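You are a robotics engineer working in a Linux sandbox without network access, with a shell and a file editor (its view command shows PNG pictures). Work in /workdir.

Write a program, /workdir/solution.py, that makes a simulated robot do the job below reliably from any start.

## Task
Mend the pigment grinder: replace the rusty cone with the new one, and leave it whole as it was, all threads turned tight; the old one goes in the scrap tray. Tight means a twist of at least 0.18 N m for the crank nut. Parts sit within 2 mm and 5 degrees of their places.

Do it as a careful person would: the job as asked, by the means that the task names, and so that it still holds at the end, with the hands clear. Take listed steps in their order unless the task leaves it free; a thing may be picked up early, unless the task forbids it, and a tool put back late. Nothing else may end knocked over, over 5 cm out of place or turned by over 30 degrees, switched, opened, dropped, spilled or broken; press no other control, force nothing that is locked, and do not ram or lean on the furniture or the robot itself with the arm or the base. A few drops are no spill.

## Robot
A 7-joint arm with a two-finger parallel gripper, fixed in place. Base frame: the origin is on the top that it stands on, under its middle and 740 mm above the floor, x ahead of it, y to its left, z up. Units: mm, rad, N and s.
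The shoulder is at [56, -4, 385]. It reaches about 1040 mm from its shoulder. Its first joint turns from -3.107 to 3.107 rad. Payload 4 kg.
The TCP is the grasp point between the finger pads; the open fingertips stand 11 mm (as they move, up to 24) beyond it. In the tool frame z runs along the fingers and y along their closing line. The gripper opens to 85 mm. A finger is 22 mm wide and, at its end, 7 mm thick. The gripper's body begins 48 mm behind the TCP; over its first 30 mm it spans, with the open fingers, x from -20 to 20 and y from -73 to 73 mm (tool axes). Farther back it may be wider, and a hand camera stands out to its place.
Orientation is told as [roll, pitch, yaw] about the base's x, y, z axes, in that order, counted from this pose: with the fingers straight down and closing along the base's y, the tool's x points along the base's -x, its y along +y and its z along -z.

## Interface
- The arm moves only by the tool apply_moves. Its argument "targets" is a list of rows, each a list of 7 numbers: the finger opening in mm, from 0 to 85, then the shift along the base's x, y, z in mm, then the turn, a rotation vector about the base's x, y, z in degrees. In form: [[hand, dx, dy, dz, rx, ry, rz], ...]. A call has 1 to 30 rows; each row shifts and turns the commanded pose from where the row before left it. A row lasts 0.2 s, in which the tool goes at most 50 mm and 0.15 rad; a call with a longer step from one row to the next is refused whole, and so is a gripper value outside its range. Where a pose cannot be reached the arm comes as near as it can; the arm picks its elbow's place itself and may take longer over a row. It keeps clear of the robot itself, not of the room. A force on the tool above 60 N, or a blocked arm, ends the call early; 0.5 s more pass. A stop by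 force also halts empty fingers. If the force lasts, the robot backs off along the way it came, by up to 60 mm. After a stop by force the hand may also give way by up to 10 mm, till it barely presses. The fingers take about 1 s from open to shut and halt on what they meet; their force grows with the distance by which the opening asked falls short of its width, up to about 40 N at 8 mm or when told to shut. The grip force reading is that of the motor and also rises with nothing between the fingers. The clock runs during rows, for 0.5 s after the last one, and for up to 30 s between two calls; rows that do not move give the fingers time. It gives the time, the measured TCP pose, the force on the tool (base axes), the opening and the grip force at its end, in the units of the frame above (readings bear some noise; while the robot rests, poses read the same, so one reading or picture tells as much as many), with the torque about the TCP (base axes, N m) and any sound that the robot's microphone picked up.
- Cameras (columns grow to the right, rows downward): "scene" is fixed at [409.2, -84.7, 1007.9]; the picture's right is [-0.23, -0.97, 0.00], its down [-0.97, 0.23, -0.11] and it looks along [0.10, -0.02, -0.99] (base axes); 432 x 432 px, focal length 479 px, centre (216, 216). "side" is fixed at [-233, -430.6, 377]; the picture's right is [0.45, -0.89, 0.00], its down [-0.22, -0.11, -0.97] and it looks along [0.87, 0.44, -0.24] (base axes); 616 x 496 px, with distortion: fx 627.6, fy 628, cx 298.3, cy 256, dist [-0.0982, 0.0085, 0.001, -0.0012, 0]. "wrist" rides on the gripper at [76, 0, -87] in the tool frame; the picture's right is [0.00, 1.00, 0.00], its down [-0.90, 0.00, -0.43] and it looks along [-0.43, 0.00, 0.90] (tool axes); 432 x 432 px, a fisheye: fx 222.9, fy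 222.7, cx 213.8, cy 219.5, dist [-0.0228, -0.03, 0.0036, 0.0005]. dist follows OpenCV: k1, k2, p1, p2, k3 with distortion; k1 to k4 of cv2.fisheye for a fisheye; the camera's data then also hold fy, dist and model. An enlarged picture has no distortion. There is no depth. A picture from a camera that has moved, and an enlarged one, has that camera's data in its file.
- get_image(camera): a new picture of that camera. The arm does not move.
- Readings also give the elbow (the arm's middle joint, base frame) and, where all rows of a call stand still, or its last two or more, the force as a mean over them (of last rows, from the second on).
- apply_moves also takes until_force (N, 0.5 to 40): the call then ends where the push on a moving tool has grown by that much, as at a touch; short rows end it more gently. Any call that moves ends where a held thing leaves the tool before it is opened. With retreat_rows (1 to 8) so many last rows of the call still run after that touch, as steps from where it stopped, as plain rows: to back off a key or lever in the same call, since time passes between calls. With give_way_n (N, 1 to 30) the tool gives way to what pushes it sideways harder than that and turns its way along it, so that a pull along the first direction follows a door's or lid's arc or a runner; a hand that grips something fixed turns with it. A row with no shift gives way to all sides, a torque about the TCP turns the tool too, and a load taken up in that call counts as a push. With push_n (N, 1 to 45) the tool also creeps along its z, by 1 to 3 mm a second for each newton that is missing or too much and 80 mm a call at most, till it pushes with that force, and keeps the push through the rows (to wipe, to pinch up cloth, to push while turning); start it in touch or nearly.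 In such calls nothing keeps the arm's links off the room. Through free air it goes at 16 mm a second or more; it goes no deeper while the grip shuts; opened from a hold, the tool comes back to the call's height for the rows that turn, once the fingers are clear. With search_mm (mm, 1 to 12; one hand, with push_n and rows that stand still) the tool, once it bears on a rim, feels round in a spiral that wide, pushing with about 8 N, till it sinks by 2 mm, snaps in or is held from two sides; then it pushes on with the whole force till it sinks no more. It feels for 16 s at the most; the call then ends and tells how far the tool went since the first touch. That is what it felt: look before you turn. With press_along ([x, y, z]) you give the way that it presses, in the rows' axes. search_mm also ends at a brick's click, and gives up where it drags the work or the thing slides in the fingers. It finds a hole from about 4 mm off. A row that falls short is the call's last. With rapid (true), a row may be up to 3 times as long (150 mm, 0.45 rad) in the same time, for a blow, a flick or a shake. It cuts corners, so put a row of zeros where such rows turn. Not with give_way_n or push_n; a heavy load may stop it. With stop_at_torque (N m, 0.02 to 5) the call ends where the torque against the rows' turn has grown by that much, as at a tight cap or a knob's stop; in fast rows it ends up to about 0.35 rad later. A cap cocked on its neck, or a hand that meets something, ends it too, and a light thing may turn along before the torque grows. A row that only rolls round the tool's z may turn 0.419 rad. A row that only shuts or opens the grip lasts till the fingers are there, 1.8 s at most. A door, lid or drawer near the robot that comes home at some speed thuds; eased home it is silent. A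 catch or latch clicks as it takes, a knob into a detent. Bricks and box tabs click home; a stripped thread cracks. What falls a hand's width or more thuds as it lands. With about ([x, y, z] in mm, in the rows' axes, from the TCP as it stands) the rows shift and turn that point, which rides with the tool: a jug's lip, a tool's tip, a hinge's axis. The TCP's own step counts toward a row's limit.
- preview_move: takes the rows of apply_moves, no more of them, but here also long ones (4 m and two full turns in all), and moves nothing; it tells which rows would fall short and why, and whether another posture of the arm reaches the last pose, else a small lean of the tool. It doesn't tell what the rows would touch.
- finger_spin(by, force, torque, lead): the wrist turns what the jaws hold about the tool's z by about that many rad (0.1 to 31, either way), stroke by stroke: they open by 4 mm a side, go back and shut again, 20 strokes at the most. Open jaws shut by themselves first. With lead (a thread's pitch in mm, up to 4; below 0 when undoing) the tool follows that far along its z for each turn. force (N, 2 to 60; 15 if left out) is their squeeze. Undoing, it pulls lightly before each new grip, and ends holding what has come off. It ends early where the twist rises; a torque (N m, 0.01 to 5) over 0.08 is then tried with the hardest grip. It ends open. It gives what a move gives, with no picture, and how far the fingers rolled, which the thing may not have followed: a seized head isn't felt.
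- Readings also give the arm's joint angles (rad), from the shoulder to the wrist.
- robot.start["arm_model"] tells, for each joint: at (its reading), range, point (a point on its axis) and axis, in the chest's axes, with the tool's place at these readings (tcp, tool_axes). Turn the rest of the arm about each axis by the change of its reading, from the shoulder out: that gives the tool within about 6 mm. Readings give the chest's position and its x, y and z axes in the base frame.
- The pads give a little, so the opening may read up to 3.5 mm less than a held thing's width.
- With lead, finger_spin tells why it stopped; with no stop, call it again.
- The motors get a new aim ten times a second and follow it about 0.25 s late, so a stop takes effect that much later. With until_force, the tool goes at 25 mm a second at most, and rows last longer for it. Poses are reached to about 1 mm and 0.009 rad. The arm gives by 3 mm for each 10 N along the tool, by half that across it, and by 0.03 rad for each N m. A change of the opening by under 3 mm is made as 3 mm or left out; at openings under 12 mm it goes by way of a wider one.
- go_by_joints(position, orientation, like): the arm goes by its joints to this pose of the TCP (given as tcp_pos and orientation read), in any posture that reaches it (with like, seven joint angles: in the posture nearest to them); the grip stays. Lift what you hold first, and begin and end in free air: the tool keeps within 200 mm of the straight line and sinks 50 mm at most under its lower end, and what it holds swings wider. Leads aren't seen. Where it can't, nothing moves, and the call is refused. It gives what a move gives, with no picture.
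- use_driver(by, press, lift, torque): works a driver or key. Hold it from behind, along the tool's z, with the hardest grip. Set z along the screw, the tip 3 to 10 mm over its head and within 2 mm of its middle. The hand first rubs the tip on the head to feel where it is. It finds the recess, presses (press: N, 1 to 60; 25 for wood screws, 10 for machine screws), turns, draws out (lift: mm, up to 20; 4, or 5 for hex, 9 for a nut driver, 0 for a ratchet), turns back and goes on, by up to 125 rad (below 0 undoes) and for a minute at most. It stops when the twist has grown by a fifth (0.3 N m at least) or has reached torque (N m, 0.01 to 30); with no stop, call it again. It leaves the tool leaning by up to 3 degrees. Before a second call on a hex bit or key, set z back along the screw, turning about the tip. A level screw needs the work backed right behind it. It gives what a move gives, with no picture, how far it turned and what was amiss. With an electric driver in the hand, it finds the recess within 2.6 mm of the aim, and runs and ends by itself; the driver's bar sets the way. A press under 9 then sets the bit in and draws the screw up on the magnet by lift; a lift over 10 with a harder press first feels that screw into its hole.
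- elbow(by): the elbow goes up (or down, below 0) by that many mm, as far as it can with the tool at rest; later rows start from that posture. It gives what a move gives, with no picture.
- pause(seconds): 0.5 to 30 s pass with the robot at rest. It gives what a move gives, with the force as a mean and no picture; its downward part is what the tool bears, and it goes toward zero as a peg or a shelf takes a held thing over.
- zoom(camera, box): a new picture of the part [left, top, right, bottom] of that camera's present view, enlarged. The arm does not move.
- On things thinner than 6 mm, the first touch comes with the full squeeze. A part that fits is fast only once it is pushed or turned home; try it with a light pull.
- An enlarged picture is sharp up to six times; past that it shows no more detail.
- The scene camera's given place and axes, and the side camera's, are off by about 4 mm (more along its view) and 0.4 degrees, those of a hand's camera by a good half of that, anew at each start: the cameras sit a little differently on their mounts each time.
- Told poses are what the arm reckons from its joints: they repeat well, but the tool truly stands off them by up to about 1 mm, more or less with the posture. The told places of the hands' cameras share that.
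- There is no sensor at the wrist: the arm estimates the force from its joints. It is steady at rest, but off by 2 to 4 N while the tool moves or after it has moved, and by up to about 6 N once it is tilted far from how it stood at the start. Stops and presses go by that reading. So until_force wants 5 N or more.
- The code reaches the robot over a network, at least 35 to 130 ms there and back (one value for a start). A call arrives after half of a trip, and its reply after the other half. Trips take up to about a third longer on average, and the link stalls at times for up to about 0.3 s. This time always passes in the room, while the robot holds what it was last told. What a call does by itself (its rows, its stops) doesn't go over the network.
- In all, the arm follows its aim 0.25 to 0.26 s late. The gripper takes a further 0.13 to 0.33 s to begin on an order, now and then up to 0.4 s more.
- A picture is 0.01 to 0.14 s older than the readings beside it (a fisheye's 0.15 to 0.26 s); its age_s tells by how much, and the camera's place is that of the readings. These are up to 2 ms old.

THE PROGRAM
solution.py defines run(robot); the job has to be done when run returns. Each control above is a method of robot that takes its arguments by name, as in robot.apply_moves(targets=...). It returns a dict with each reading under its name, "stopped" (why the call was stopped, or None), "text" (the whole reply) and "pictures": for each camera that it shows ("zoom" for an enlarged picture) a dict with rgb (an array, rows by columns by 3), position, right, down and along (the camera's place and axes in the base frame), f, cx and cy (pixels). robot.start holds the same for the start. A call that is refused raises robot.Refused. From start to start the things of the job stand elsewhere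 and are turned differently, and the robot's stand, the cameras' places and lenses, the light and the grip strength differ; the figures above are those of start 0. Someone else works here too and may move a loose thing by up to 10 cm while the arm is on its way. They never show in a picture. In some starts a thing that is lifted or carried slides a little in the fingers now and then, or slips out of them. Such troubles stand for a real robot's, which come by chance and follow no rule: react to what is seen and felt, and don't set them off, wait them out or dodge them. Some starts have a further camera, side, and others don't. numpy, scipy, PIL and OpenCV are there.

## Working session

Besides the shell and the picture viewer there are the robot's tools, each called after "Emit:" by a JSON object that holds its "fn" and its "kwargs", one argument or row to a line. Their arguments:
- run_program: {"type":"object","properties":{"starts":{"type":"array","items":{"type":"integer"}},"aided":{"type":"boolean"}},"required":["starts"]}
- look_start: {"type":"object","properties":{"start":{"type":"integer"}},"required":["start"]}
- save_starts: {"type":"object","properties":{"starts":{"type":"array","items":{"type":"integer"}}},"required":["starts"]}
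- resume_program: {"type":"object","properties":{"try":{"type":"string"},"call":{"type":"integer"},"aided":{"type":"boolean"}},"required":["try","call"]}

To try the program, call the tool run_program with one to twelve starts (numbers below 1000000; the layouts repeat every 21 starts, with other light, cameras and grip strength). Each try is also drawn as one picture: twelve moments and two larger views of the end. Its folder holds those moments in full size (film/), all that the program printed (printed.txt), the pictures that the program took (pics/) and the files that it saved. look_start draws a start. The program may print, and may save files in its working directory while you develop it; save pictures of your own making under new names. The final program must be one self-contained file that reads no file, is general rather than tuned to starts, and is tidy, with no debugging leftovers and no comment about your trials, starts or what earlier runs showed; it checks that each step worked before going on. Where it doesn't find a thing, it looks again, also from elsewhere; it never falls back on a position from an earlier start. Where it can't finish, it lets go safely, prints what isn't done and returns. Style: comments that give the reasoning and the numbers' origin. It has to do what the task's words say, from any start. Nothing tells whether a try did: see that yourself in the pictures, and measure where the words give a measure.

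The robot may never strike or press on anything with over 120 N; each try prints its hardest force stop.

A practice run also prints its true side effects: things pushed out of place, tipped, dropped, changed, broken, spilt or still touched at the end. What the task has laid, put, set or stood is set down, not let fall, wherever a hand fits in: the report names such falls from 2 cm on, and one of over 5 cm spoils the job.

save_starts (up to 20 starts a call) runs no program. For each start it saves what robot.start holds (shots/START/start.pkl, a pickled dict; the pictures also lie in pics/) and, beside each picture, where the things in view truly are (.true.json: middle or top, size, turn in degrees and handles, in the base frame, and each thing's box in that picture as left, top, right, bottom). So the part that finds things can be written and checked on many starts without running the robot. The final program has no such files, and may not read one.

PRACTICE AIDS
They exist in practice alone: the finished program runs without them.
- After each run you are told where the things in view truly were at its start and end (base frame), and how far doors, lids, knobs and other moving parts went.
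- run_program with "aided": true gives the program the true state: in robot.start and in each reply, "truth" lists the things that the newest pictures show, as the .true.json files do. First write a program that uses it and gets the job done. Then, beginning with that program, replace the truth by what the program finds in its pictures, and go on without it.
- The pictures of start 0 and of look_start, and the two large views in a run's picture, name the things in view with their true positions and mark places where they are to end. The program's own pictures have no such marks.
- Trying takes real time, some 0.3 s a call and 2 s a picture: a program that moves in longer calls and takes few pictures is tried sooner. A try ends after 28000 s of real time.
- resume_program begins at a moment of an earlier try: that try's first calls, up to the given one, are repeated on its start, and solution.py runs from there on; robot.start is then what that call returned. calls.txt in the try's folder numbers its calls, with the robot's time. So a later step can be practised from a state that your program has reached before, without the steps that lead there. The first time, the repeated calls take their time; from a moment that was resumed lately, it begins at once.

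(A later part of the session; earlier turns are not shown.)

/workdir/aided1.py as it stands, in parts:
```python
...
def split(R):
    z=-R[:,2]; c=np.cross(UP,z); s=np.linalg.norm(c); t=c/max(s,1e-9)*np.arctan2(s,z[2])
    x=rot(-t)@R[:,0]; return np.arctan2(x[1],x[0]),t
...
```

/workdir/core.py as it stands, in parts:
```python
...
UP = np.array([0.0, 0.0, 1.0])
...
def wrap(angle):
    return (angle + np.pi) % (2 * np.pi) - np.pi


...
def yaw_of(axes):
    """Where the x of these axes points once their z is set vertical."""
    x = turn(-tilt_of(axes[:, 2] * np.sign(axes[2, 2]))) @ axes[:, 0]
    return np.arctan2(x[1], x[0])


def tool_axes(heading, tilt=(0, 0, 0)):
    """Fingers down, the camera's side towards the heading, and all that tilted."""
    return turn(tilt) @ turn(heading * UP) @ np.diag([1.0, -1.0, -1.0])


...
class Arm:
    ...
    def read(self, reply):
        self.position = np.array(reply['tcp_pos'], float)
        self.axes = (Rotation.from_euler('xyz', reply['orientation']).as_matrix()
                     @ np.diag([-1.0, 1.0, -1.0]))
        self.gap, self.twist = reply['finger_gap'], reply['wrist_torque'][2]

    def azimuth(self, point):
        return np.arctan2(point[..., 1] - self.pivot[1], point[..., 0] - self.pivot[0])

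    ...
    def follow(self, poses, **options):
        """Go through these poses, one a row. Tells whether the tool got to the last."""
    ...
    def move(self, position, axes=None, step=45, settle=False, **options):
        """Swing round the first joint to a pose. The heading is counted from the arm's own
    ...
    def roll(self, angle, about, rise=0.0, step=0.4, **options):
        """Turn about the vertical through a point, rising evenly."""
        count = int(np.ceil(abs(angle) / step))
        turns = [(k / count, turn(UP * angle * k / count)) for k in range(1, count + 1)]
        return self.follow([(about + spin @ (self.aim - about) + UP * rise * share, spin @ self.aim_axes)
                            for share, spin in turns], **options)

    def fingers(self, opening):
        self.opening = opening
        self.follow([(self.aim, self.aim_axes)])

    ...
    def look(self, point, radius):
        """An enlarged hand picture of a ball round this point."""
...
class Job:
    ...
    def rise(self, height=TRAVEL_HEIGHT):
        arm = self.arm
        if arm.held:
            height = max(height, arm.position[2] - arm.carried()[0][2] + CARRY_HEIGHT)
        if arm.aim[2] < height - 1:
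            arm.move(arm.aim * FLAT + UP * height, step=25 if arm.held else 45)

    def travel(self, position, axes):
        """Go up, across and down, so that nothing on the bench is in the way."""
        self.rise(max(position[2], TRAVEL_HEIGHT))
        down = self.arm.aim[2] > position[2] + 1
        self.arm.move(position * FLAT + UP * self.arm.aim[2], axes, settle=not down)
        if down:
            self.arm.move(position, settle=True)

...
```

```bash
cd /workdir && grep -v pause runs/010_start0/log.txt | head -40 | cut -c1-220; echo; grep -v '\.pause' runs/010_start3/log.txt | cut -c1-200 | sed 's/until_f=/uf/; s/\.00//g' | awk 'NR<=22 || /fit new/,0' | head -150
```

```text
    0 > survey
    0  > find_grinder <generator object Job.grinder_guesses at 0x7f0e15973e00>
    8   sight_grinder True v1 0.63 0.95 [435.4 -21.7 0.0] err[0.4 -1.7 -0.0]
   28  calibrate [-1.4 -0.4 -1.2] [-0.9 -0.8 0.4] [435.3 -20.0 0.0] err[0.3 0.0 -0.0]
   34  sight_base R(0.0,0.0,y79.4) -11.00
   42  > find new cone
   50   measure new cone True v13 0.79 [213.0 -12.4 7.9] R(0.0,0.0,y0.0) err[0.0 -0.4 -0.1] ttilt 0 tyaw -17.0
   50 > park nut
   50  > unscrew
   57   sight_grinder True v14 0.57 0.35 [435.2 -19.8 0.0] err[0.2 0.2 -0.0]
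   60   .c39 6 until_f=12 (436.00 -20.90 148.90) F (-0.20 -0.70 2.30) tz 0.14 gap 52.40 
  137   nut_is_loose False [434.6 -19.3 156.3] (126.00 143.00)
  149   nut_is_loose False [434.7 -19.2 156.6] (126.00 143.00)
  162   nut_is_loose False [434.6 -19.2 157.6] (127.00 144.00)
  174   !! MOVED crank nut (436.00 -20.00 137.00) 124.00 -> (437.00 -23.00 140.00) 124.00 0
  174   nut_is_loose True [435.7 -21.4 161.7] (131.00 148.00)
  174   sight nut True v15 0.73 [436.8 -21.8 132.7] R(0.0,0.0,y0.0) err[-0.2 0.2 1.7] ttilt 0 tyaw 124.0
  174   hold nut [-0.8 0.8 29.0] gap 27.20
  175   .c97 1 until_f=25 (435.70 -22.40 166.30) F (0.60 -1.00 1.20) tz 0.08 gap 27.20 
  176  free_spot nut ([555.3 -26.0 0.0] -0.05)
  180  .c99 15  (555.90 -25.80 180.70) F (-0.30 0.10 -0.50) tz 0.14 gap 15.60 heard: thud | stopped in row 15: the held thing left the tool; the commanded pose is now the measured one
Traceback (most recent call last):
  File "solution.py", line 1255, in run
    try: _run(_Robot(robot))
         ~~~~^^^^^^^^^^^^^^^
  File "solution.py", line 1159, in run
    job.attempt(steps[0][1])
    ~~~~~~~~~~~^^^^^^^^^^^^^
  File "solution.py", line 577, in attempt
    return step()
  File "solution.py", line 567, in <lambda>
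    steps.append((f'take off the {part.name}', lambda part=part: self.park(part)))
                                                                 ~~~~~~~~~^^^^^^
  File "solution.py", line 1215, in w
    try: r=fn(self,*a,**k)
           ~~^^^^^^^^^^^^^
  File "solution.py", line 972, in park
    self.set_down(foot, self.upright_axes(heading))
    ~~~~~~~~~~~~~^^^^^^^^^^^^^^^^^^^^^^^^^^^^^^^^^^
  File "solution.py", line 954, in set_down

    0 > survey
    1  > find_grinder <generator object Job.grinder_guesses at 0x7f301fd77e00>
    9   sight_grinder True v1 0.63 0.95 [465.5 -44.5 0.0] err[-0.5 -0.5 -0.0]
   28  calibrate [0.8 -0.1 -4.3] [-0.4 0.9 -0.9] [466.3 -45.2 0.0] err[0.3 -1.2 -0.0]
   33  sight_base R(0.0,0.0,y47.5) 47
   41  > find new cone
   48   measure new cone True v13 0.65 [300.0 -30.3 3.2] R(0.0,0.0,y0.0) err[4.0 -1.3 -1.8] ttilt 16 tyaw 173.0
   48 > park nut
   48  > unscrew
   55   sight_grinder True v14 0.60 0.37 [466.6 -45.4 0.0] err[0.6 -1.4 -0.0]
   57   .c38 6 uf12 (465.60 -43.70 148) F (-0.60 0.10 -0.70) tz 0.02 gap 52.40 
  127   nut_is_loose False [466.0 -44.6 155.7] (126 143)
  139   nut_is_loose False [466.1 -44.9 156.7] (126 143)
  151   nut_is_loose False [465.9 -45.1 157.6] (127 144)
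  162   nut_is_loose True [466.2 -44.0 162.5] (131 148)
  162   sight nut True v15 0.70 [465.1 -41.2 133.5] R(0.0,0.0,y0.0) err[-0.9 1.8 2.5] ttilt 0 tyaw 179.0
  162   hold nut [3.1 -0.1 29.0] gap 27.60
  163   .c96 1 uf25 (465.70 -42.70 166.10) F (-1 -0.90 -1.50) tz -0.21 gap 27.60 
  164  free_spot nut ([580.3 -69.2 0.0] -0.13)
  169  hold nut [3.8 0.7 29.0] gap 27.60
  169  sight_held nut v16 0.71 grasp [3.8 0.7 29.0] R(-1.3,-1.3,y-116.2) err[1.6 -0.6 1.9] ttilt 0 tyaw 63.0
  172  .c102 7 uf7 (575.50 -66.90 31.10) F (-0.80 0.30 0.60) tz -0.24 gap 27.60 
  173  .c103 4 uf10 (576.20 -67.20 31.10) F (-0.80 -0.30 -0.10) tz -0.20 gap 27.60 
  173  lower 2.10
  176  sight nut True v17 0.84 [578.2 -67.5 0.0] R(0.0,0.0,y-116.2) err[0.2 -0.5 0.0] ttilt 0 tyaw 63.0
  176 > park crank
  179  sight_grinder True v18 0.52 0.85 [466.1 -44.2 0.0] err[0.1 -0.2 -0.0]
  183  sight crank True v19 0.64 [466.3 -44.4 106.0] R(0.0,0.0,y47.9) err[0.3 -1.0 3.0] ttilt 3 tyaw 47.0
  186  .c113 8 uf12 (465.70 -43.90 164.40) F (-1.70 0.40 0.90) tz -0.14 gap 46.40 
  186  sight crank True v20 0.65 [466.3 -43.9 106.0] R(0.0,0.0,y47.8) err[0.3 -0.5 3.0] ttilt 3 tyaw 47.0
  190  .c115 9 uf12 (465.60 -43.60 130.40) F (-1.20 -0.40 1.10) tz -0.21 gap 46.40 
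  190  sight crank True v21 0.61 [465.8 -43.9 106.0] R(0.0,0.0,y47.6) err[-0.2 -0.5 3.0] ttilt 3 tyaw 47.0
  192  sight crank True v22 0.55 [465.9 -44.0 106.0] R(0.0,0.0,y48.0) err[-0.2 -0.6 3.0] ttilt 3 tyaw 47.0
  192  hold crank [-0.3 0.2 24.6] gap 22.30
  194  .c119 6 uf25 (465.50 -43.30 159) F (1.30 -0.10 -1.80) tz -0.27 gap 22.30 
  195  free_spot crank ([610.3 -135.2 0.0] -0.24)
  198  hold crank [-0.2 -0.3 24.6] gap 22.30
  198  sight_held crank v23 0.75 grasp [-0.2 -0.3 24.6] R(1.2,2.0,y-14.2) err[-0.5 0.6 3.5] ttilt 4 tyaw -14.0
  202  .c125 7 uf7 (610.10 -135.10 23.50) F (-0.50 0.70 0.90) tz -0.04 gap 22.30 
  202  lower -1.10
  204  sight crank True v24 0.85 [610.1 -135.5 0.0] R(0.0,0.0,y-13.8) err[-0.5 -0.6 0.0] ttilt 0 tyaw -14.0
  204 > park cover
  208  sight_grinder True v25 0.69 0.92 [466.3 -44.2 0.0] err[0.3 -0.2 -0.0]
  210  sight cover True v26 0.73 [466.1 -44.2 84.0] R(0.0,0.0,y0.0) err[0.1 -0.2 0.0] ttilt 0 tyaw 47.0
  213  .c135 8 uf12 (466.10 -44 135.20) F (-0.30 -1 0.80) tz -0.03 gap 46.40 
  213  sight cover True v27 0.66 [466.3 -44.4 84.0] R(0.0,0.0,y0.0) err[0.3 -0.4 0.0] ttilt 0 tyaw 47.0
  215  .c137 6 uf12 (466.40 -44.40 119.90) F (-1.90 0.50 -0.40) tz -0.03 gap 46.40 
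  215  sight cover True v28 0.56 [466.1 -44.2 84.0] R(0.0,0.0,y0.0) err[0.1 -0.2 0.0] ttilt 0 tyaw 47.0
  217  sight cover True v29 0.41 [466.0 -44.2 84.0] R(0.0,0.0,y0.0) err[0.0 -0.2 0.0] ttilt 0 tyaw 47.0
  217  hold cover [-0.5 -0.1 36.0] gap 22.30
  220  .c141 11 uf25 (466.40 -44.30 171.50) F (0.60 -0.20 -2.20) tz -0.09 gap 22.30 
  220  free_spot cover ([364.3 -141.2 0.0] -0.43)
  224  hold cover [-0.4 -0.1 36.0] gap 22.30
  224  sight_held cover v30 0.67 grasp [-0.4 -0.1 36.0] R(-0.2,-0.1,y-18.8) err[0.0 -0.3 -0.3] ttilt 0 tyaw 29.0
  227  .c147 7 uf7 (364.60 -141.70 36.20) F (-0.60 -0.30 0.10) tz -0.19 gap 22.30 
  227  lower 0.20
  230  sight cover True v31 0.87 [364.6 -141.0 0.0] R(0.0,0.0,y-18.8) err[0.6 -0.0 0.0] ttilt 0 tyaw 29.0
  230 > park hopper
  233  sight_grinder True v32 0.81 0.86 [465.6 -44.8 0.0] err[-0.4 -0.8 -0.0]
  236  sight hopper True v33 0.76 [465.9 -44.5 46.0] R(0.0,0.0,y0.0) err[-0.1 -0.5 0.0] ttilt 0 tyaw 47.0
  238  .c157 8 uf12 (466.10 -43.60 118.50) F (-0.80 0.70 0) tz -0.06 gap 80.40 
  238  sight hopper True v34 0.71 [466.3 -44.3 46.0] R(0.0,0.0,y0.0) err[0.3 -0.3 0.0] ttilt 0 tyaw 47.0
  241  .c159 8 uf12 (466.60 -43.70 93.60) F (-1.30 -0.30 0.80) tz -0.06 gap 80.40 
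  241  sight hopper True v35 0.71 [466.1 -44.3 46.0] R(0.0,0.0,y0.0) err[0.1 -0.3 0.0] ttilt 0 tyaw 47.0
  242  sight hopper True v36 0.66 [466.3 -43.8 46.0] R(0.0,0.0,y0.0) err[0.3 0.2 0.0] ttilt 0 tyaw 47.0
  242  hold hopper [-0.2 -0.0 47.7] gap 55.20
  247  .c163 18 uf25 (466.30 -43.60 181.90) F (-0.20 -0.30 -3) tz -0.17 gap 55.20 
  248  free_spot hopper ([568.3 26.8 0.0] 0.05)
  251  hold hopper [-0.5 -0.0 47.7] gap 55.20
  251  sight_held hopper v37 0.81 grasp [-0.5 -0.0 47.7] R(-0.5,0.5,y9.0) err[-0.6 0.2 0.0] ttilt 0 tyaw 56.0
  254  .c169 7 uf7 (569.70 27 47.60) F (-0.10 0.70 -2.50) tz 0.15 gap 55.20 
  254  lower -0.10
  256  sight hopper True v38 0.88 [569.6 26.8 0.0] R(0.0,0.0,y9.1) err[0.6 -0.2 0.0] ttilt 0 tyaw 57.0
  256 > scrap
  259  sight_grinder True v39 0.65 0.94 [466.2 -44.2 0.0] err[0.2 -0.2 -0.0]
  262  sight rusty cone True v40 0.50 [466.0 -44.3 46.0] R(0.0,0.0,y0.0) err[0.0 -0.3 0.0] ttilt 0 tyaw 47.0
  265  .c179 8 uf12 (465.70 -43.90 109.20) F (-1.40 0.10 0.50) tz -0.11 gap 46 
  265  sight rusty cone True v41 0.49 [465.8 -44.4 46.0] R(0.0,0.0,y0.0) err[-0.2 -0.4 0.0] ttilt 0 tyaw 47.0
  267  .c181 6 uf12 (464.90 -43.60 92.90) F (-1.40 0.40 -0.20) tz -0.20 gap 46 
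  267  sight rusty cone True v42 0.48 [466.0 -44.1 46.0] R(0.0,0.0,y0.0) err[-0.0 -0.1 0.0] ttilt 0 tyaw 47.0
  269  sight rusty cone True v43 0.44 [466.0 -43.9 46.0] R(0.0,0.0,y0.0) err[-0.0 0.1 0.0] ttilt 0 tyaw 48.0
  269  hold rusty cone [0.7 0.1 47.1] gap 21.60
  274  .c185 18 uf25 (465 -43.90 182.90) F (-0.20 0.20 -0.70) tz -0.28 gap 21.60 
  280  hold rusty cone [0.7 -0.2 47.1] gap 21.60
  280  sight_held rusty cone v45 0.60 grasp [0.7 -0.2 47.1] R(0.4,-0.2,y5.8) err[-0.0 0.3 -0.0] ttilt 0 tyaw 53.0
  284  .c194 7 uf7 (707.80 -2.90 51) F (-0.50 -1.10 -0.30) tz 0.04 gap 21.60 
  284  lower -0.10
  286  sight rusty cone True v46 0.72 [708.0 -2.7 4.0] R(0.0,0.0,y5.8) err[0.0 -0.7 0.0] ttilt 0 tyaw 53.0
  286 > fit new cone
  292  sight new cone True v48 0.52 [299.9 -28.6 3.2] R(0.0,0.0,y0.0) err[3.9 0.4 -1.8] ttilt 16 tyaw 173.0
  295  .c203 8 uf12 (300.90 -29 66.50) F (-1.30 -0.70 -1.40) tz -0.17 gap 46 
  295  sight new cone True v49 0.45 [300.9 -28.5 3.2] R(0.0,0.0,y0.0) err[4.9 0.5 -1.8] ttilt 16 tyaw 173.0
  297  .c205 6 uf12 (300.30 -28.90 50.70) F (-1.60 1.30 0.70) tz 0.01 gap 46 
  297  sight new cone True v50 0.45 [301.2 -28.7 3.2] R(0.0,0.0,y0.0) err[5.2 0.3 -1.8] ttilt 16 tyaw 173.0
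  299  sight new cone True v51 0.46 [301.2 -29.2 3.2] R(0.0,0.0,y0.0) err[4.2 -0.2 -1.8] ttilt 16 tyaw 173.0
  299  hold new cone [3.5 0.2 47.4] gap 22.10
  303  sight_grinder True v52 0.74 0.77 [465.9 -44.3 0.0] err[-0.1 -0.3 -0.0]
  303  hold new cone [2.6 -0.1 47.5] gap 22.10
  303  sight_held new cone v53 0.44 grasp [2.6 -0.1 47.5] R(0.2,1.0,y1.0) err[4.0 0.2 -1.6] ttilt 16 tyaw 174.0
  308  .c215 5 uf7 (464.80 -44.70 177.80) F (-0.80 -1.10 1) tz -0.06 gap 22.10 
  326  .c216 3 push_n=10 search_=4 press_a=[0, 0, -1] (467.90 -44.20 97.10) F (-1.70 -0.60 -0.40) tz -0.23 gap 22.10 the tool went since the first touch: [3.5, 0.4, -80.5]
  328  .c217 5 uf7 (468.20 -44.40 92.30) F (-0.40 0 -1.50) tz -0.24 gap 22.10 
  328  lower -1.27
  330  sight new cone True v54 0.68 [466.2 -44.4 46.0] R(0.0,0.0,y1.1) err[0.2 -0.4 0.0] ttilt 0 tyaw 174.0
  330 > fit hopper
  335  sight hopper True v55 0.89 [569.6 26.7 0.0] R(0.0,0.0,y9.1) err[0.6 -0.3 0.0] ttilt 0 tyaw 57.0
  337  .c225 8 uf12 (569.40 27.20 73) F (0.50 -0.10 -0.20) tz 0 gap 80.40 
  337  sight hopper True v56 0.87 [569.3 27.0 0.0] R(0.0,0.0,y9.1) err[0.3 -0.0 0.0] ttilt 0 tyaw 57.0
  340  .c227 8 uf12 (569.60 26.80 47.30) F (0.20 0.60 0.30) tz 0.04 gap 80.40 
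  340  sight hopper True v57 0.86 [569.1 27.0 0.0] R(0.0,0.0,y9.1) err[0.1 0.0 0.0] ttilt 0 tyaw 57.0
  342  sight hopper True v58 0.82 [569.1 26.8 0.0] R(0.0,0.0,y9.1) err[0.1 -0.2 0.0] ttilt 0 tyaw 57.0
  342  hold hopper [-0.8 0.2 47.5] gap 55.20
  346  sight_grinder True v59 0.70 0.71 [466.4 -44.2 0.0] err[0.4 -0.2 -0.0]
  346  hold hopper [0.8 -0.3 47.6] gap 55.20
  346  sight_held hopper v60 0.73 grasp [0.8 -0.3 47.6] R(-0.0,-0.6,y-0.1) err[1.7 0.2 0.7] ttilt 0 tyaw 48.0
  353  .c237 17 uf10 (466.30 -44.60 107.60) F (0.10 -0.10 -2.70) tz -0.19 gap 55.20 
  355  .c238 5 uf7 (466.80 -44.80 95.70) F (-0.20 0.20 -3.10) tz -0.20 gap 55.20 
  356  .c239 4 uf7 (466.90 -44.80 94.20) F (-0.70 -0.60 -2.90) tz -0.12 gap 55.20 
  356  lower 0.63
  359  sight hopper True v61 0.75 [466.3 -44.9 46.0] R(0.0,0.0,y-0.0) err[0.3 0.1 0.0] ttilt 0 tyaw 48.0
  359 > fit cover
  364  sight cover True v62 0.87 [364.1 -141.0 0.0] R(0.0,0.0,y-18.8) err[0.1 0.0 0.0] ttilt 0 tyaw 29.0
  366  .c247 8 uf12 (364.10 -140.90 51) F (-0.30 -1.10 0.90) tz -0.18 gap 46 
  366  sight cover True v63 0.84 [364.4 -141.2 0.0] R(0.0,0.0,y-18.8) err[0.4 -0.2 0.0] ttilt 0 tyaw 29.0
  368  .c249 6 uf12 (364.20 -141.50 35.40) F (-0.70 0.50 0.80) tz -0.10 gap 46 
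  368  sight cover True v64 0.79 [364.4 -141.2 0.0] R(0.0,0.0,y-18.8) err[0.4 -0.2 0.0] ttilt 0 tyaw 29.0
  370  sight cover True v65 0.67 [364.2 -141.6 0.0] R(0.0,0.0,y-18.8) err[0.2 0.4 0.0] ttilt 0 tyaw 29.0
  370  hold cover [-0.0 0.0 35.5] gap 22.30
  374  sight_grinder True v66 0.77 0.84 [465.7 -44.7 0.0] err[-0.3 -0.7 -0.0]
  374  hold cover [-0.2 0.1 35.5] gap 22.30
  374  sight_held cover v67 0.67 grasp [-0.2 0.1 35.5] R(-0.1,0.2,y-0.4) err[0.2 -0.2 -0.7] ttilt 0 tyaw 47.0
  379  .c259 5 uf7 (466.20 -44.50 157.90) F (-0.10 -0.20 -0.90) tz 0 gap 22.30 
  381  .c260 7 uf12 (465.90 -44.30 124.60) F (0.40 0.10 0.90) tz -0.01 gap 22.30 
  383  .c261 6 uf7 (466.20 -44.40 119.30) F (-1.40 -0.80 1.40) tz 0.05 gap 22.30 
  383  lower -0.20
  385  sight cover True v68 0.73 [466.3 -45.0 84.0] R(0.0,0.0,y0.1) err[0.3 0.0 0.0] ttilt 0 tyaw 48.0
  385 > fit crank
  388  sight_grinder True v69 0.47 0.71 [466.4 -43.6 0.0] err[0.4 0.4 -0.0]
  388  sight_base R(0.0,0.0,y47.5) 47
  392  sight crank True v70 0.87 [610.2 -135.6 0.0] R(0.0,0.0,y-13.7) err[-0.3 -0.6 0.0] ttilt 0 tyaw -14.0
  395  .c271 8 uf12 (609.70 -135.80 59) F (-0.50 -0.80 1.20) tz -0.12 gap 46.40 
  395  sight crank True v71 0.85 [610.3 -135.6 0.0] R(0.0,0.0,y-13.8) err[-0.3 -0.7 0.0] ttilt 0 tyaw -14.0
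  397  .c273 9 uf12 (609.20 -135.80 25.10) F (-0.30 0.10 1) tz -0.11 gap 46.40 
  397  sight crank True v72 0.79 [610.2 -135.5 0.0] R(0.0,0.0,y-14.2) err[-0.4 -0.6 0.0] ttilt 0 tyaw -14.0
  399  sight crank True v73 0.76 [610.2 -136.0 0.0] R(0.0,0.0,y-13.2) err[-0.3 0.4 0.0] ttilt 0 tyaw -13.0
  399  hold crank [0.8 -0.0 25.4] gap 22.30
  404  sight_grinder True v74 0.61 0.73 [466.2 -44.5 0.0] err[0.2 -0.5 -0.0]
  404  hold crank [0.4 0.3 25.4] gap 22.30
  404  sight_held crank v75 0.67 grasp [0.4 0.3 25.4] R(0.7,0.4,y47.7) err[0.1 -0.3 0.4] ttilt 0 tyaw 47.0
  409  .c283 5 uf7 (465.50 -44.90 147.50) F (0.30 3.90 1.10) tz -0.25 gap 22.30 
```

```bash
cd /workdir && cat > lg.sh <<'EOF'
#!/bin/bash
# compact log; usage lg.sh dir [from-regex] [lines] [exclude-regex]
sed 's/until_f=/uf/; s/\.00\b//g; s/\(\.[0-9]\)0\b/\1/g; s/  */ /g; s/stop_at=/st/; s/the commanded pose is now the measured one//' $1/log.txt | awk "/${2:-.}/,0" | grep -Ev "${4:-\.pause|uf12}" | head -${3:-60} | cut -c1-190
EOF
chmod +x lg.sh; ./lg.sh runs/010_start3 screw_on 62 'uf12|sight|hold' | sed 's/(.*) F/F/' ; for i in 6 8; do echo; ./lg.sh runs/010_start$i screw_on 300 | grep mean_twist | head -12 | cut -c1-70; done
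```

```text
 414 > screw_on
 414 > start_thread
 437 .c305 8 uf6 F (0.1 0.1 -0.2) tz -0.33 gap 27.1 
 443 nut_is_loose False [465.5 -45.8 156.5] (127 144)
 455 .c315 16 st0.3 F (-2.9 1.7 -0.2) tz -0.27 gap 27.6 
 467 .c320 16 st0.3 F (-0.2 3.3 -1) tz -0.17 gap 28.1 
 478 .c325 16 st0.3 F (-0.9 4 -0.4) tz -0.07 gap 27.1 
 490 .c330 16 st0.3 F (-3.6 3.6 0.2) tz -0.11 gap 28.1 
 501 .c335 16 st0.3 F (-3.3 4.3 1.3) tz -0.25 gap 27.6 
 511 .c340 16 st0.3 F (-0.1 -1.2 -0.3) tz -0.1 gap 27.1 stopped in row 8: the torque grew by the amount asked; 
 514 .pause -0.13 (0.3 -0.1 0.7)
 515 .pause -0.15 (0.3 0 0.7)
 516 .pause -0.15 (0.3 0 0.8)
 517 .pause -0.14 (0.3 0 0.8)
 518 .pause -0.13 (0.4 0 0.7)
 518 mean_twist -0.14 ((122 131) (103 47) (0 47))
 521 .pause -0.14 (0.3 -0.2 0.8)
 522 .pause -0.14 (0.3 -0.2 0.7)
 523 .pause -0.12 (0.4 -0.2 0.7)
 524 .pause -0.13 (0.3 -0.2 0.7)
 525 .pause -0.14 (0.3 -0.2 0.6)
 525 mean_twist -0.13 ((122 131) (103 47) (0 47))
 535 .c357 16 st0.3 F (1.8 -0.3 -3) tz -0.28 gap 27.6 
 545 .c362 16 st0.3 F (0.1 -0.6 0.4) tz -0.01 gap 28.1 stopped in row 5: the torque grew by the amount asked; 
 548 .pause 0.08 (-0.2 -0.2 -0.5)
 549 .pause 0.07 (0.1 -0.1 -0.5)
 550 .pause 0.06 (0 -0.1 -0.5)
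 551 .pause 0.08 (0.2 -0.1 -0.6)
 552 .pause 0.08 (0.1 -0.1 -0.6)
 552 mean_twist 0.07 ((121 -170) (103 47) (0 47))
 554 .pause 0.07 (-0.1 -1 -0.2)
 556 .pause 0.06 (-0.1 -1.1 -0.3)
 556 .pause 0.04 (-0.1 -1 -0.2)
 558 .pause 0.07 (-0.1 -1.1 -0.3)
 559 .pause 0.06 (0 -0.9 -0.2)
 559 mean_twist 0.06 ((121 -171) (103 47) (0 47))
 567 .c379 16 st0.3 F (-1.4 -0.3 -1.4) tz -0.19 gap 27.1 
 577 .c384 16 st0.3 F (-1 1.5 0.4) tz -0.45 gap 26.8 stopped in row 14: the torque grew by the amount asked; 
 580 .pause 0.05 (-1.2 -1 2.8)
 581 .pause -0.01 (1.1 -1 0.7)
 582 .pause -0.03 (-1 -0.8 0.9)
 583 .pause -0.04 (1.2 -0.8 0.7)
 584 .pause -0.07 (-0.2 -0.8 0.7)
 584 mean_twist -0.02 ((120 148) (106 47) (0 47))
 587 .pause -0.16 (0.1 -0.7 0.7)
 588 .pause -0.16 (0.2 -0.5 0.6)
 589 .pause -0.17 (0.2 -0.6 0.6)
 590 .pause -0.17 (0.3 -0.6 0.6)
 591 .pause -0.15 (0.1 -0.6 0.6)
 591 mean_twist -0.16 ((120 148) (106 47) (0 47))
 598 .c401 16 st0.3 F (-0.2 1.3 0) tz -0.29 gap 27.1 stopped in row 2: the torque grew by the amount asked; 
 601 .pause -0.1 (-0.2 0.4 -0.6)
 602 .pause -0.31 (0 0.3 -0.6)
 603 .pause 0.01 (-1.1 0.5 -0.5)
 604 .pause -0.28 (-0.8 0 0.9)
 605 .pause -0.13 (-0.4 0.7 -0.6)
 605 mean_twist -0.16 ((120 148) (106 47) (0 47))
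 608 .pause -0.27 (-0.5 0.2 -0.5)
 609 .pause -0.28 (-0.6 0.2 -0.6)
 610 .pause -0.26 (-0.5 0.1 -0.5)
 611 .pause -0.28 (-0.6 0.1 -0.6)
 612 .pause -0.28 (-0.5 0.3 -0.5)

 539 mean_twist -0.14 ((120 108) (106 2) (0 4))
 546 mean_twist -0.21 ((120 108) (106 2) (0 4))
 559 mean_twist -0.03 ((120 108) (106 2) (0 4))
 566 mean_twist -0.07 ((120 108) (106 2) (0 4))
 578 mean_twist -0.01 ((120 108) (106 2) (0 4))
 585 mean_twist -0.11 ((120 108) (106 2) (0 4))
 596 mean_twist 0.06 ((120 107) (106 2) (0 4))
 603 mean_twist -0.11 ((120 107) (106 2) (0 4))
 615 mean_twist -0.05 ((120 107) (106 2) (0 4))
 622 mean_twist -0.06 ((120 107) (106 2) (0 4))
 634 mean_twist 0.06 ((120 106) (106 2) (0 4))
 640 mean_twist -0.02 ((120 106) (106 2) (0 4))

 535 mean_twist 0.19 ((120 -171) (106 90) (0 91))
 541 mean_twist 0.04 ((120 -171) (106 90) (0 91))
 555 mean_twist 0.17 ((120 -171) (106 90) (0 91))
 562 mean_twist 0.05 ((120 -171) (106 90) (0 91))
 574 mean_twist 0.18 ((120 -172) (106 90) (0 91))
 580 mean_twist 0.02 ((120 -172) (106 90) (0 91))
 592 mean_twist 0.07 ((120 -172) (106 90) (0 91))
 598 mean_twist -0 ((120 -172) (106 90) (0 91))
 610 mean_twist 0.11 ((120 -172) (106 90) (0 91))
 617 mean_twist 0.05 ((120 -172) (106 90) (0 91))
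 629 mean_twist 0.02 ((120 -173) (106 90) (0 91))
 635 mean_twist -0.08 ((120 -173) (106 90) (0 91))
```

```bash
cd /workdir && cp core.py solution.py && cat >> solution.py <<'EOF'

def run(robot):
    out=[]; T={}
    class Rb:
        start=robot.start; Refused=robot.Refused
        def __getattr__(s,n):
            def c(**k):
                r=getattr(robot,n)(**k); Rb.last=r
                for t in r.get('truth',[]): T[t['name']]=t
                return r
            return c
    for t in robot.start['truth']: T[t['name']]=t
    rb=Rb(); j=Job(rb); a=j.arm; G=np.array([*T['pigment grinder']['centre'][:2],0.]); j.spindle=G
    j.rise(340); a.opening=44; j.travel(G+UP*175,tool_axes(a.azimuth(G))); a.look(G+UP*120,60)
    a.move(G+UP*149,settle=True); y0=T['crank nut']['yaw']; h0=yaw_of(a.axes)
    def st(): return '%d/%d:%.2f'%(np.degrees(wrap(yaw_of(a.axes)-h0)),(T['crank nut']['yaw']-y0+180)%360-180,a.twist)
    def seq(tag,steps,**k):
        s=[]
        for d in steps:
            if d: a.roll(d,G,**k)
            else: a.follow([(a.aim,a.aim_axes)])
            s.append(st())
        out.append(tag+' '+' '.join(s))
    seq('open',[0,-0.04,-0.04,0.04,0.04,0]); a.fingers(16); out.append('grip %s'%Rb.last['grip_force'])
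    seq('undo',[0]+[0.02]*10+[0.1]*5)
    seq('do',[-0.1]*3+[-0.04]*18+[0,0,0])
    seq('fast',[-0.1,-0.1,-0.2,-0.2],step=0.04)
    a.fingers(36); seq('open',[0,0,-0.04,-0.04]); a.roll(wrap(h0-yaw_of(a.axes)),G); a.fingers(16)
    seq('undo',[0]+[0.02]*10+[0.1]*4+[1.0]); a.fingers(36)
    for tq in (0.3,0.3,0.45):
        t0=Rb.last['clock']; r=rb.finger_spin(by=3.0,force=30,torque=tq,lead=1.25); a.read(r); a.aim,a.aim_axes=a.position,a.axes
        out.append('spin %.2f %.0fs '%(tq,r['clock']-t0)+st()+' '+str(r['tcp_pos'])+' gap %s '%r['finger_gap']+' | '.join(l for l in r['text'].split('\n') if not l.startswith(('clock','tcp_pos','orientation','force','mean force','wrist_t','finger_gap','grip_f','joint','elbow','chest'))))
    a.opening=40; a.move(G+UP*149,tool_axes(h0)); a.fingers(16)
    seq('undo',[0]+[0.02]*10+[0.1]*4)
    out.append(str([(n,T[n]['centre'],T[n]['yaw']) for n in ('pigment grinder','grinder crank')]))
    open('log.txt','w').write('\n'.join(out)+'\n')
EOF
```

```text
(no output)
```

Emit:
{"fn": "run_program", "kwargs": {
  "starts": [3,6,8],
  "aided": true
}}

```text
start 3: the program ran to its end; ended at 128 s after 100 calls; force stops 0; side effects: hm nut is still touched; picture: runs/011_start3/film.png
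truly, at the start (base frame, mm): pigment grinder middle [466.0, -44.0, 65.0], turned 47.0 degrees; new cone middle [296.0, -29.0, 22.0], turned 173.0 degrees; grinder hopper middle [466.0, -44.0, 68.0], turned 47.0 degrees; hopper cover middle [466.0, -44.0, 95.0], turned 47.0 degrees; grinder crank middle [486.0, -23.0, 121.0], turned 47.0 degrees; crank nut middle [466.0, -44.0, 128.0], turned 47.0 degrees; scrap top [707.0, -1.0, 4.0], turned -4.0 degrees; etching paper middle [310.0, 420.0, 110.0], its own corners [[405.0, 345.0, 110.0], [405.0, 495.0, 110.0], [215.0, 495.0, 110.0], [215.0, 345.0, 110.0]], 100% lying open; grinder leaflet middle [466.0, 179.0, 133.0], turned 0.0 degrees; etching paper middle [310.0, 610.0, 110.0], its own corners [[405.0, 535.0, 110.0], [405.0, 685.0, 110.0], [215.0, 685.0, 110.0], [215.0, 535.0, 110.0]], 100% lying open
truly, at the end (base frame, mm): pigment grinder middle [466.0, -44.0, 65.0], turned 47.0 degrees; new cone middle [296.0, -29.0, 22.0], turned 173.0 degrees; grinder hopper middle [466.0, -44.0, 68.0], turned 47.0 degrees; hopper cover middle [466.0, -44.0, 95.0], turned 47.0 degrees; grinder crank middle [486.0, -23.0, 121.0], turned 47.0 degrees; crank nut middle [466.0, -44.0, 128.0], turned 41.0 degrees; scrap top [707.0, -1.0, 4.0], turned -4.0 degrees; grinder leaflet middle [466.0, 179.0, 133.0], turned 0.0 degrees; spares board middle [240.0, 8.0, 9.0], turned 4.0 degrees; scrap tray middle [707.0, -1.0, 13.0], turned -4.0 degrees; letter r block middle [200.0, -132.0, 12.0], turned -14.0 degrees

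start 6: the program ran to its end; ended at 149 s after 100 calls; force stops 0; side effects: hm nut is still touched; picture: runs/011_start6/film.png
truly, at the start (base frame, mm): pigment grinder middle [307.0, 250.0, 65.0], turned 4.0 degrees; new cone middle [189.0, 158.0, 23.0], turned -55.0 degrees; grinder hopper middle [307.0, 250.0, 68.0], turned 4.0 degrees; hopper cover middle [307.0, 250.0, 95.0], turned 4.0 degrees; grinder crank middle [336.0, 252.0, 121.0], turned 4.0 degrees; crank nut middle [307.0, 250.0, 128.0], turned 4.0 degrees; scrap top [428.0, 419.0, 4.0], turned 48.0 degrees; grinder leaflet middle [167.0, 427.0, 133.0], turned 44.0 degrees; etching paper middle [-113.0, 481.0, 110.0], its own corners [[7.0, 495.0, 110.0], [-99.0, 601.0, 110.0], [-233.0, 467.0, 110.0], [-127.0, 361.0, 110.0]], 100% lying open; etching paper middle [-247.0, 615.0, 110.0], its own corners [[-127.0, 629.0, 110.0], [-233.0, 735.0, 110.0], [-368.0, 601.0, 110.0], [-262.0, 495.0, 110.0]], 100% lying open
truly, at the end (base frame, mm): pigment grinder middle [307.0, 250.0, 65.0], turned 4.0 degrees; new cone middle [189.0, 158.0, 23.0], turned -55.0 degrees; grinder hopper middle [307.0, 250.0, 68.0], turned 4.0 degrees; hopper cover middle [307.0, 250.0, 95.0], turned 4.0 degrees; grinder crank middle [336.0, 252.0, 121.0], turned 4.0 degrees; crank nut middle [307.0, 250.0, 128.0], turned 1.0 degrees; scrap top [428.0, 419.0, 4.0], turned 48.0 degrees; grinder leaflet middle [167.0, 427.0, 133.0], turned 44.0 degrees; spares board middle [128.0, 153.0, 9.0], turned 59.0 degrees; scrap tray middle [428.0, 419.0, 13.0], turned 48.0 degrees; letter r block middle [199.0, 13.0, 12.0], turned 31.0 degrees

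start 8: the program ran to its end; ended at 125 s after 99 calls; force stops 0; side effects: hm nut is still touched; picture: runs/011_start8/film.png
truly, at the start (base frame, mm): pigment grinder middle [182.0, 524.0, 65.0], turned 91.0 degrees; new cone middle [158.0, 236.0, 25.0], turned 81.0 degrees; grinder hopper middle [182.0, 524.0, 68.0], turned 91.0 degrees; hopper cover middle [182.0, 524.0, 95.0], turned 91.0 degrees; grinder crank middle [181.0, 553.0, 121.0], turned 91.0 degrees; crank nut middle [182.0, 524.0, 128.0], turned 91.0 degrees; scrap top [154.0, 719.0, 4.0], turned 94.0 degrees; etching paper middle [-270.0, 310.0, 110.0], its own corners [[-195.0, 405.0, 110.0], [-345.0, 405.0, 110.0], [-345.0, 215.0, 110.0], [-195.0, 215.0, 110.0]], 100% lying open; grinder leaflet middle [-32.0, 460.0, 133.0], turned 90.0 degrees; etching paper middle [-460.0, 310.0, 110.0], its own corners [[-385.0, 405.0, 110.0], [-535.0, 405.0, 110.0], [-535.0, 215.0, 110.0], [-385.0, 215.0, 110.0]], 100% lying open
truly, at the end (base frame, mm): pigment grinder middle [182.0, 524.0, 65.0], turned 91.0 degrees; new cone middle [158.0, 236.0, 25.0], turned 81.0 degrees; grinder hopper middle [182.0, 524.0, 68.0], turned 91.0 degrees; hopper cover middle [182.0, 524.0, 95.0], turned 91.0 degrees; grinder crank middle [181.0, 553.0, 121.0], turned 91.0 degrees; crank nut middle [182.0, 524.0, 128.0], turned 93.0 degrees; scrap top [154.0, 719.0, 4.0], turned 94.0 degrees; grinder leaflet middle [-32.0, 460.0, 133.0], turned 90.0 degrees; scrap tray middle [154.0, 719.0, 13.0], turned 94.0 degrees; spares board middle [158.0, 236.0, 9.0], turned 81.0 degrees; letter r block middle [282.0, 200.0, 12.0], turned 76.0 degrees
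```

```bash
cd /workdir && for i in 3 6 8; do cat runs/011_start$i/log.txt | sed 's/:0\./:./g; s/:-0\./:-./g'; echo; done
```

```text
open 0/0:-.16 -2/0:-.14 -4/0:-.13 -2/0:-.12 0/0:-.13 0/0:-.11
grip 33.9
undo 0/0:-.12 1/2:-.13 1/3:-.15 3/4:-.15 4/5:-.15 5/6:-.08 6/7:-.10 7/8:-.16 9/10:-.14 10/11:-.13 11/12:-.19 17/18:-.06 22/23:-.13 28/29:-.10 34/35:-.01 40/41:-.08
do 34/35:.05 28/29:.06 22/23:.04 20/21:.02 18/19:.02 16/17:-.08 14/14:-.12 11/12:-.09 9/10:-.09 7/8:-.09 4/5:.03 2/3:.01 0/1:.12 -2/-2:.17 -4/-4:.16 -6/-6:.18 -8/-8:.16 -11/-11:.14 -13/-13:.14 -15/-15:.18 -17/-17:.14 -17/-17:.15 -18/-17:-.01 -18/-17:.01
fast -23/-19:.02 -29/-19:.06 -40/-19:.11 -51/-25:.33
open -52/-25:-.04 -52/-25:-.03 -54/-25:-.03 -56/-25:-.08
undo 0/-25:-.31 0/-25:-.45 1/-25:-.27 2/-25:-.39 3/-25:-.39 5/-25:-.36 6/-25:-.42 7/-25:-.32 8/-25:-.31 9/-25:-.18 10/-25:-.13 16/-24:-.35 21/-19:-.56 27/-13:-.41 33/-7:-.10 91/51:-.02
spin 0.30 15s 9/-26:-.05 [465.6, -44.7, 148.8] gap 41.2 fingers rolled: 1.222 | strokes: 3 | stopped: the twist at the wrist rose to the torque asked for
spin 0.30 12s 9/-26:.02 [465.6, -44.6, 148.6] gap 41.2 fingers rolled: 0.017 | strokes: 2 | stopped: the twist at the wrist rose to the torque asked for
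spin 0.45 12s 7/-26:-.05 [465.5, -44.6, 148.4] gap 41.5 fingers rolled: 0.017 | strokes: 2 | stopped: the twist at the wrist rose to the torque asked for
undo 0/-26:.11 0/-26:-.22 2/-26:-.20 3/-26:-.25 4/-26:-.19 5/-26:-.27 6/-25:-.21 7/-25:-.18 9/-25:-.26 9/-25:-.33 11/-25:-.31 16/-24:-.52 22/-18:-.40 28/-12:-.18 34/-6:-.14
[('pigment grinder', [466.0, -44.0, 65.0], 47.0), ('grinder crank', [486.0, -23.0, 121.0], 47.0)]

open 0/0:.00 -2/0:-.04 -4/0:.03 -2/0:-.01 0/0:-.02 0/0:-.03
grip 33.8
undo 0/0:.00 1/0:-.09 2/1:-.05 3/2:-.07 4/3:-.05 5/4:-.09 6/5:-.07 7/6:.01 9/8:-.07 10/9:-.07 11/10:-.08 17/16:-.12 22/21:-.10 28/27:-.15 34/33:-.04 40/39:-.18
do 34/33:-.09 29/27:-.01 23/22:-.04 20/19:-.05 18/17:.00 16/15:-.04 13/12:-.07 11/10:-.11 9/8:.00 7/5:-.02 5/3:-.02 2/1:.00 0/-2:.14 -1/-4:.06 -4/-6:.12 -6/-8:.16 -8/-11:.09 -10/-13:.08 -13/-15:.20 -15/-17:.20 -17/-19:.27 -17/-19:.04 -17/-19:.00 -17/-19:-.05
fast -23/-24:.38 -28/-24:.24 -41/-24:.11 -51/-24:.15
open -52/-24:-.18 -52/-24:-.18 -54/-24:-.19 -57/-24:-.13
undo 0/-24:.10 0/-24:-.18 2/-24:-.24 3/-24:-.20 4/-24:-.19 5/-24:-.08 6/-24:-.22 7/-24:-.23 9/-24:-.21 9/-24:-.26 11/-24:-.37 17/-19:-.25 22/-13:-.32 28/-7:-.18 34/-2:-.17 91/56:-.20
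spin 0.30 26s -54/-26:-.09 [306.8, 249.7, 149.1] gap 41.1 fingers rolled: 2.182 | strokes: 5 | stopped: the twist at the wrist rose to the torque asked for
spin 0.30 13s -55/-26:-.03 [307.2, 249.7, 149.1] gap 41.6 fingers rolled: 0.017 | strokes: 2 | stopped: the twist at the wrist rose to the torque asked for
spin 0.45 20s -107/-27:-.05 [306.7, 249.4, 149.7] gap 41.6 fingers rolled: 3.002 | strokes: 3
undo 0/-27:.04 0/-27:-.18 1/-27:-.16 3/-27:-.09 4/-27:-.06 5/-27:-.11 6/-27:-.23 7/-26:-.23 8/-26:-.28 9/-26:-.28 10/-26:-.45 16/-20:-.46 22/-14:-.15 28/-8:-.32 33/-3:-.14
[('pigment grinder', [307.0, 250.0, 65.0], 4.0), ('grinder crank', [336.0, 252.0, 121.0], 4.0)]

open 0/0:.04 -2/0:.05 -4/0:.04 -2/0:-.05 0/0:.02 0/0:.02
grip 38.1
undo 0/0:.01 0/1:-.08 2/3:-.02 3/4:-.02 4/5:-.02 5/6:.02 6/8:-.01 7/8:.00 9/10:-.04 10/11:-.08 11/12:-.05 17/18:.09 22/23:.05 28/29:.00 34/35:.06 40/41:.10
do 34/35:.03 28/29:-.01 22/23:.03 20/21:.05 18/19:.05 16/16:.15 13/14:.15 11/12:.15 9/10:.07 7/7:.15 4/5:.08 2/3:.04 0/1:.11 -1/-1:.19 -4/-4:.26 -6/-6:.32 -8/-8:.07 -10/-10:.18 -13/-12:.22 -15/-14:.21 -17/-16:.23 -17/-16:.06 -17/-16:.22 -17/-16:.22
fast -23/-20:.46 -28/-25:.48 -40/-26:.28 -52/-26:.14
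open -52/-26:.11 -52/-26:.11 -54/-26:.02 -56/-26:.03
undo 0/-26:.25 0/-26:-.02 1/-26:-.08 2/-26:-.16 3/-26:-.18 4/-26:-.19 5/-25:-.23 6/-24:-.31 8/-24:-.30 9/-22:-.05 10/-21:-.27 16/-15:-.05 22/-10:.03 28/-4:-.09 33/2:-.06 91/60:-.03
spin 0.30 15s 3/-25:.03 [181.5, 523.7, 148.5] gap 41.3 fingers rolled: 1.222 | strokes: 3 | stopped: the twist at the wrist rose to the torque asked for
spin 0.30 13s 1/-26:-.08 [181.5, 523.6, 148.5] gap 41.3 fingers rolled: 0.017 | strokes: 2 | stopped: the twist at the wrist rose to the torque asked for
spin 0.45 12s -170/-27:.02 [181.8, 523.7, 147.8] gap 40.9 fingers rolled: 3.002 | strokes: 2
undo 0/-27:.05 0/-27:-.25 1/-27:-.20 2/-27:-.39 3/-27:-.51 4/-27:-.52 6/-26:-.51 7/-24:-.25 8/-24:-.43 9/-22:-.27 10/-21:-.39 16/-15:-.36 22/-9:-.12 28/-4:-.24 34/2:-.04
[('pigment grinder', [182.0, 524.0, 65.0], 91.0), ('grinder crank', [181.0, 553.0, 121.0], 91.0)]
```

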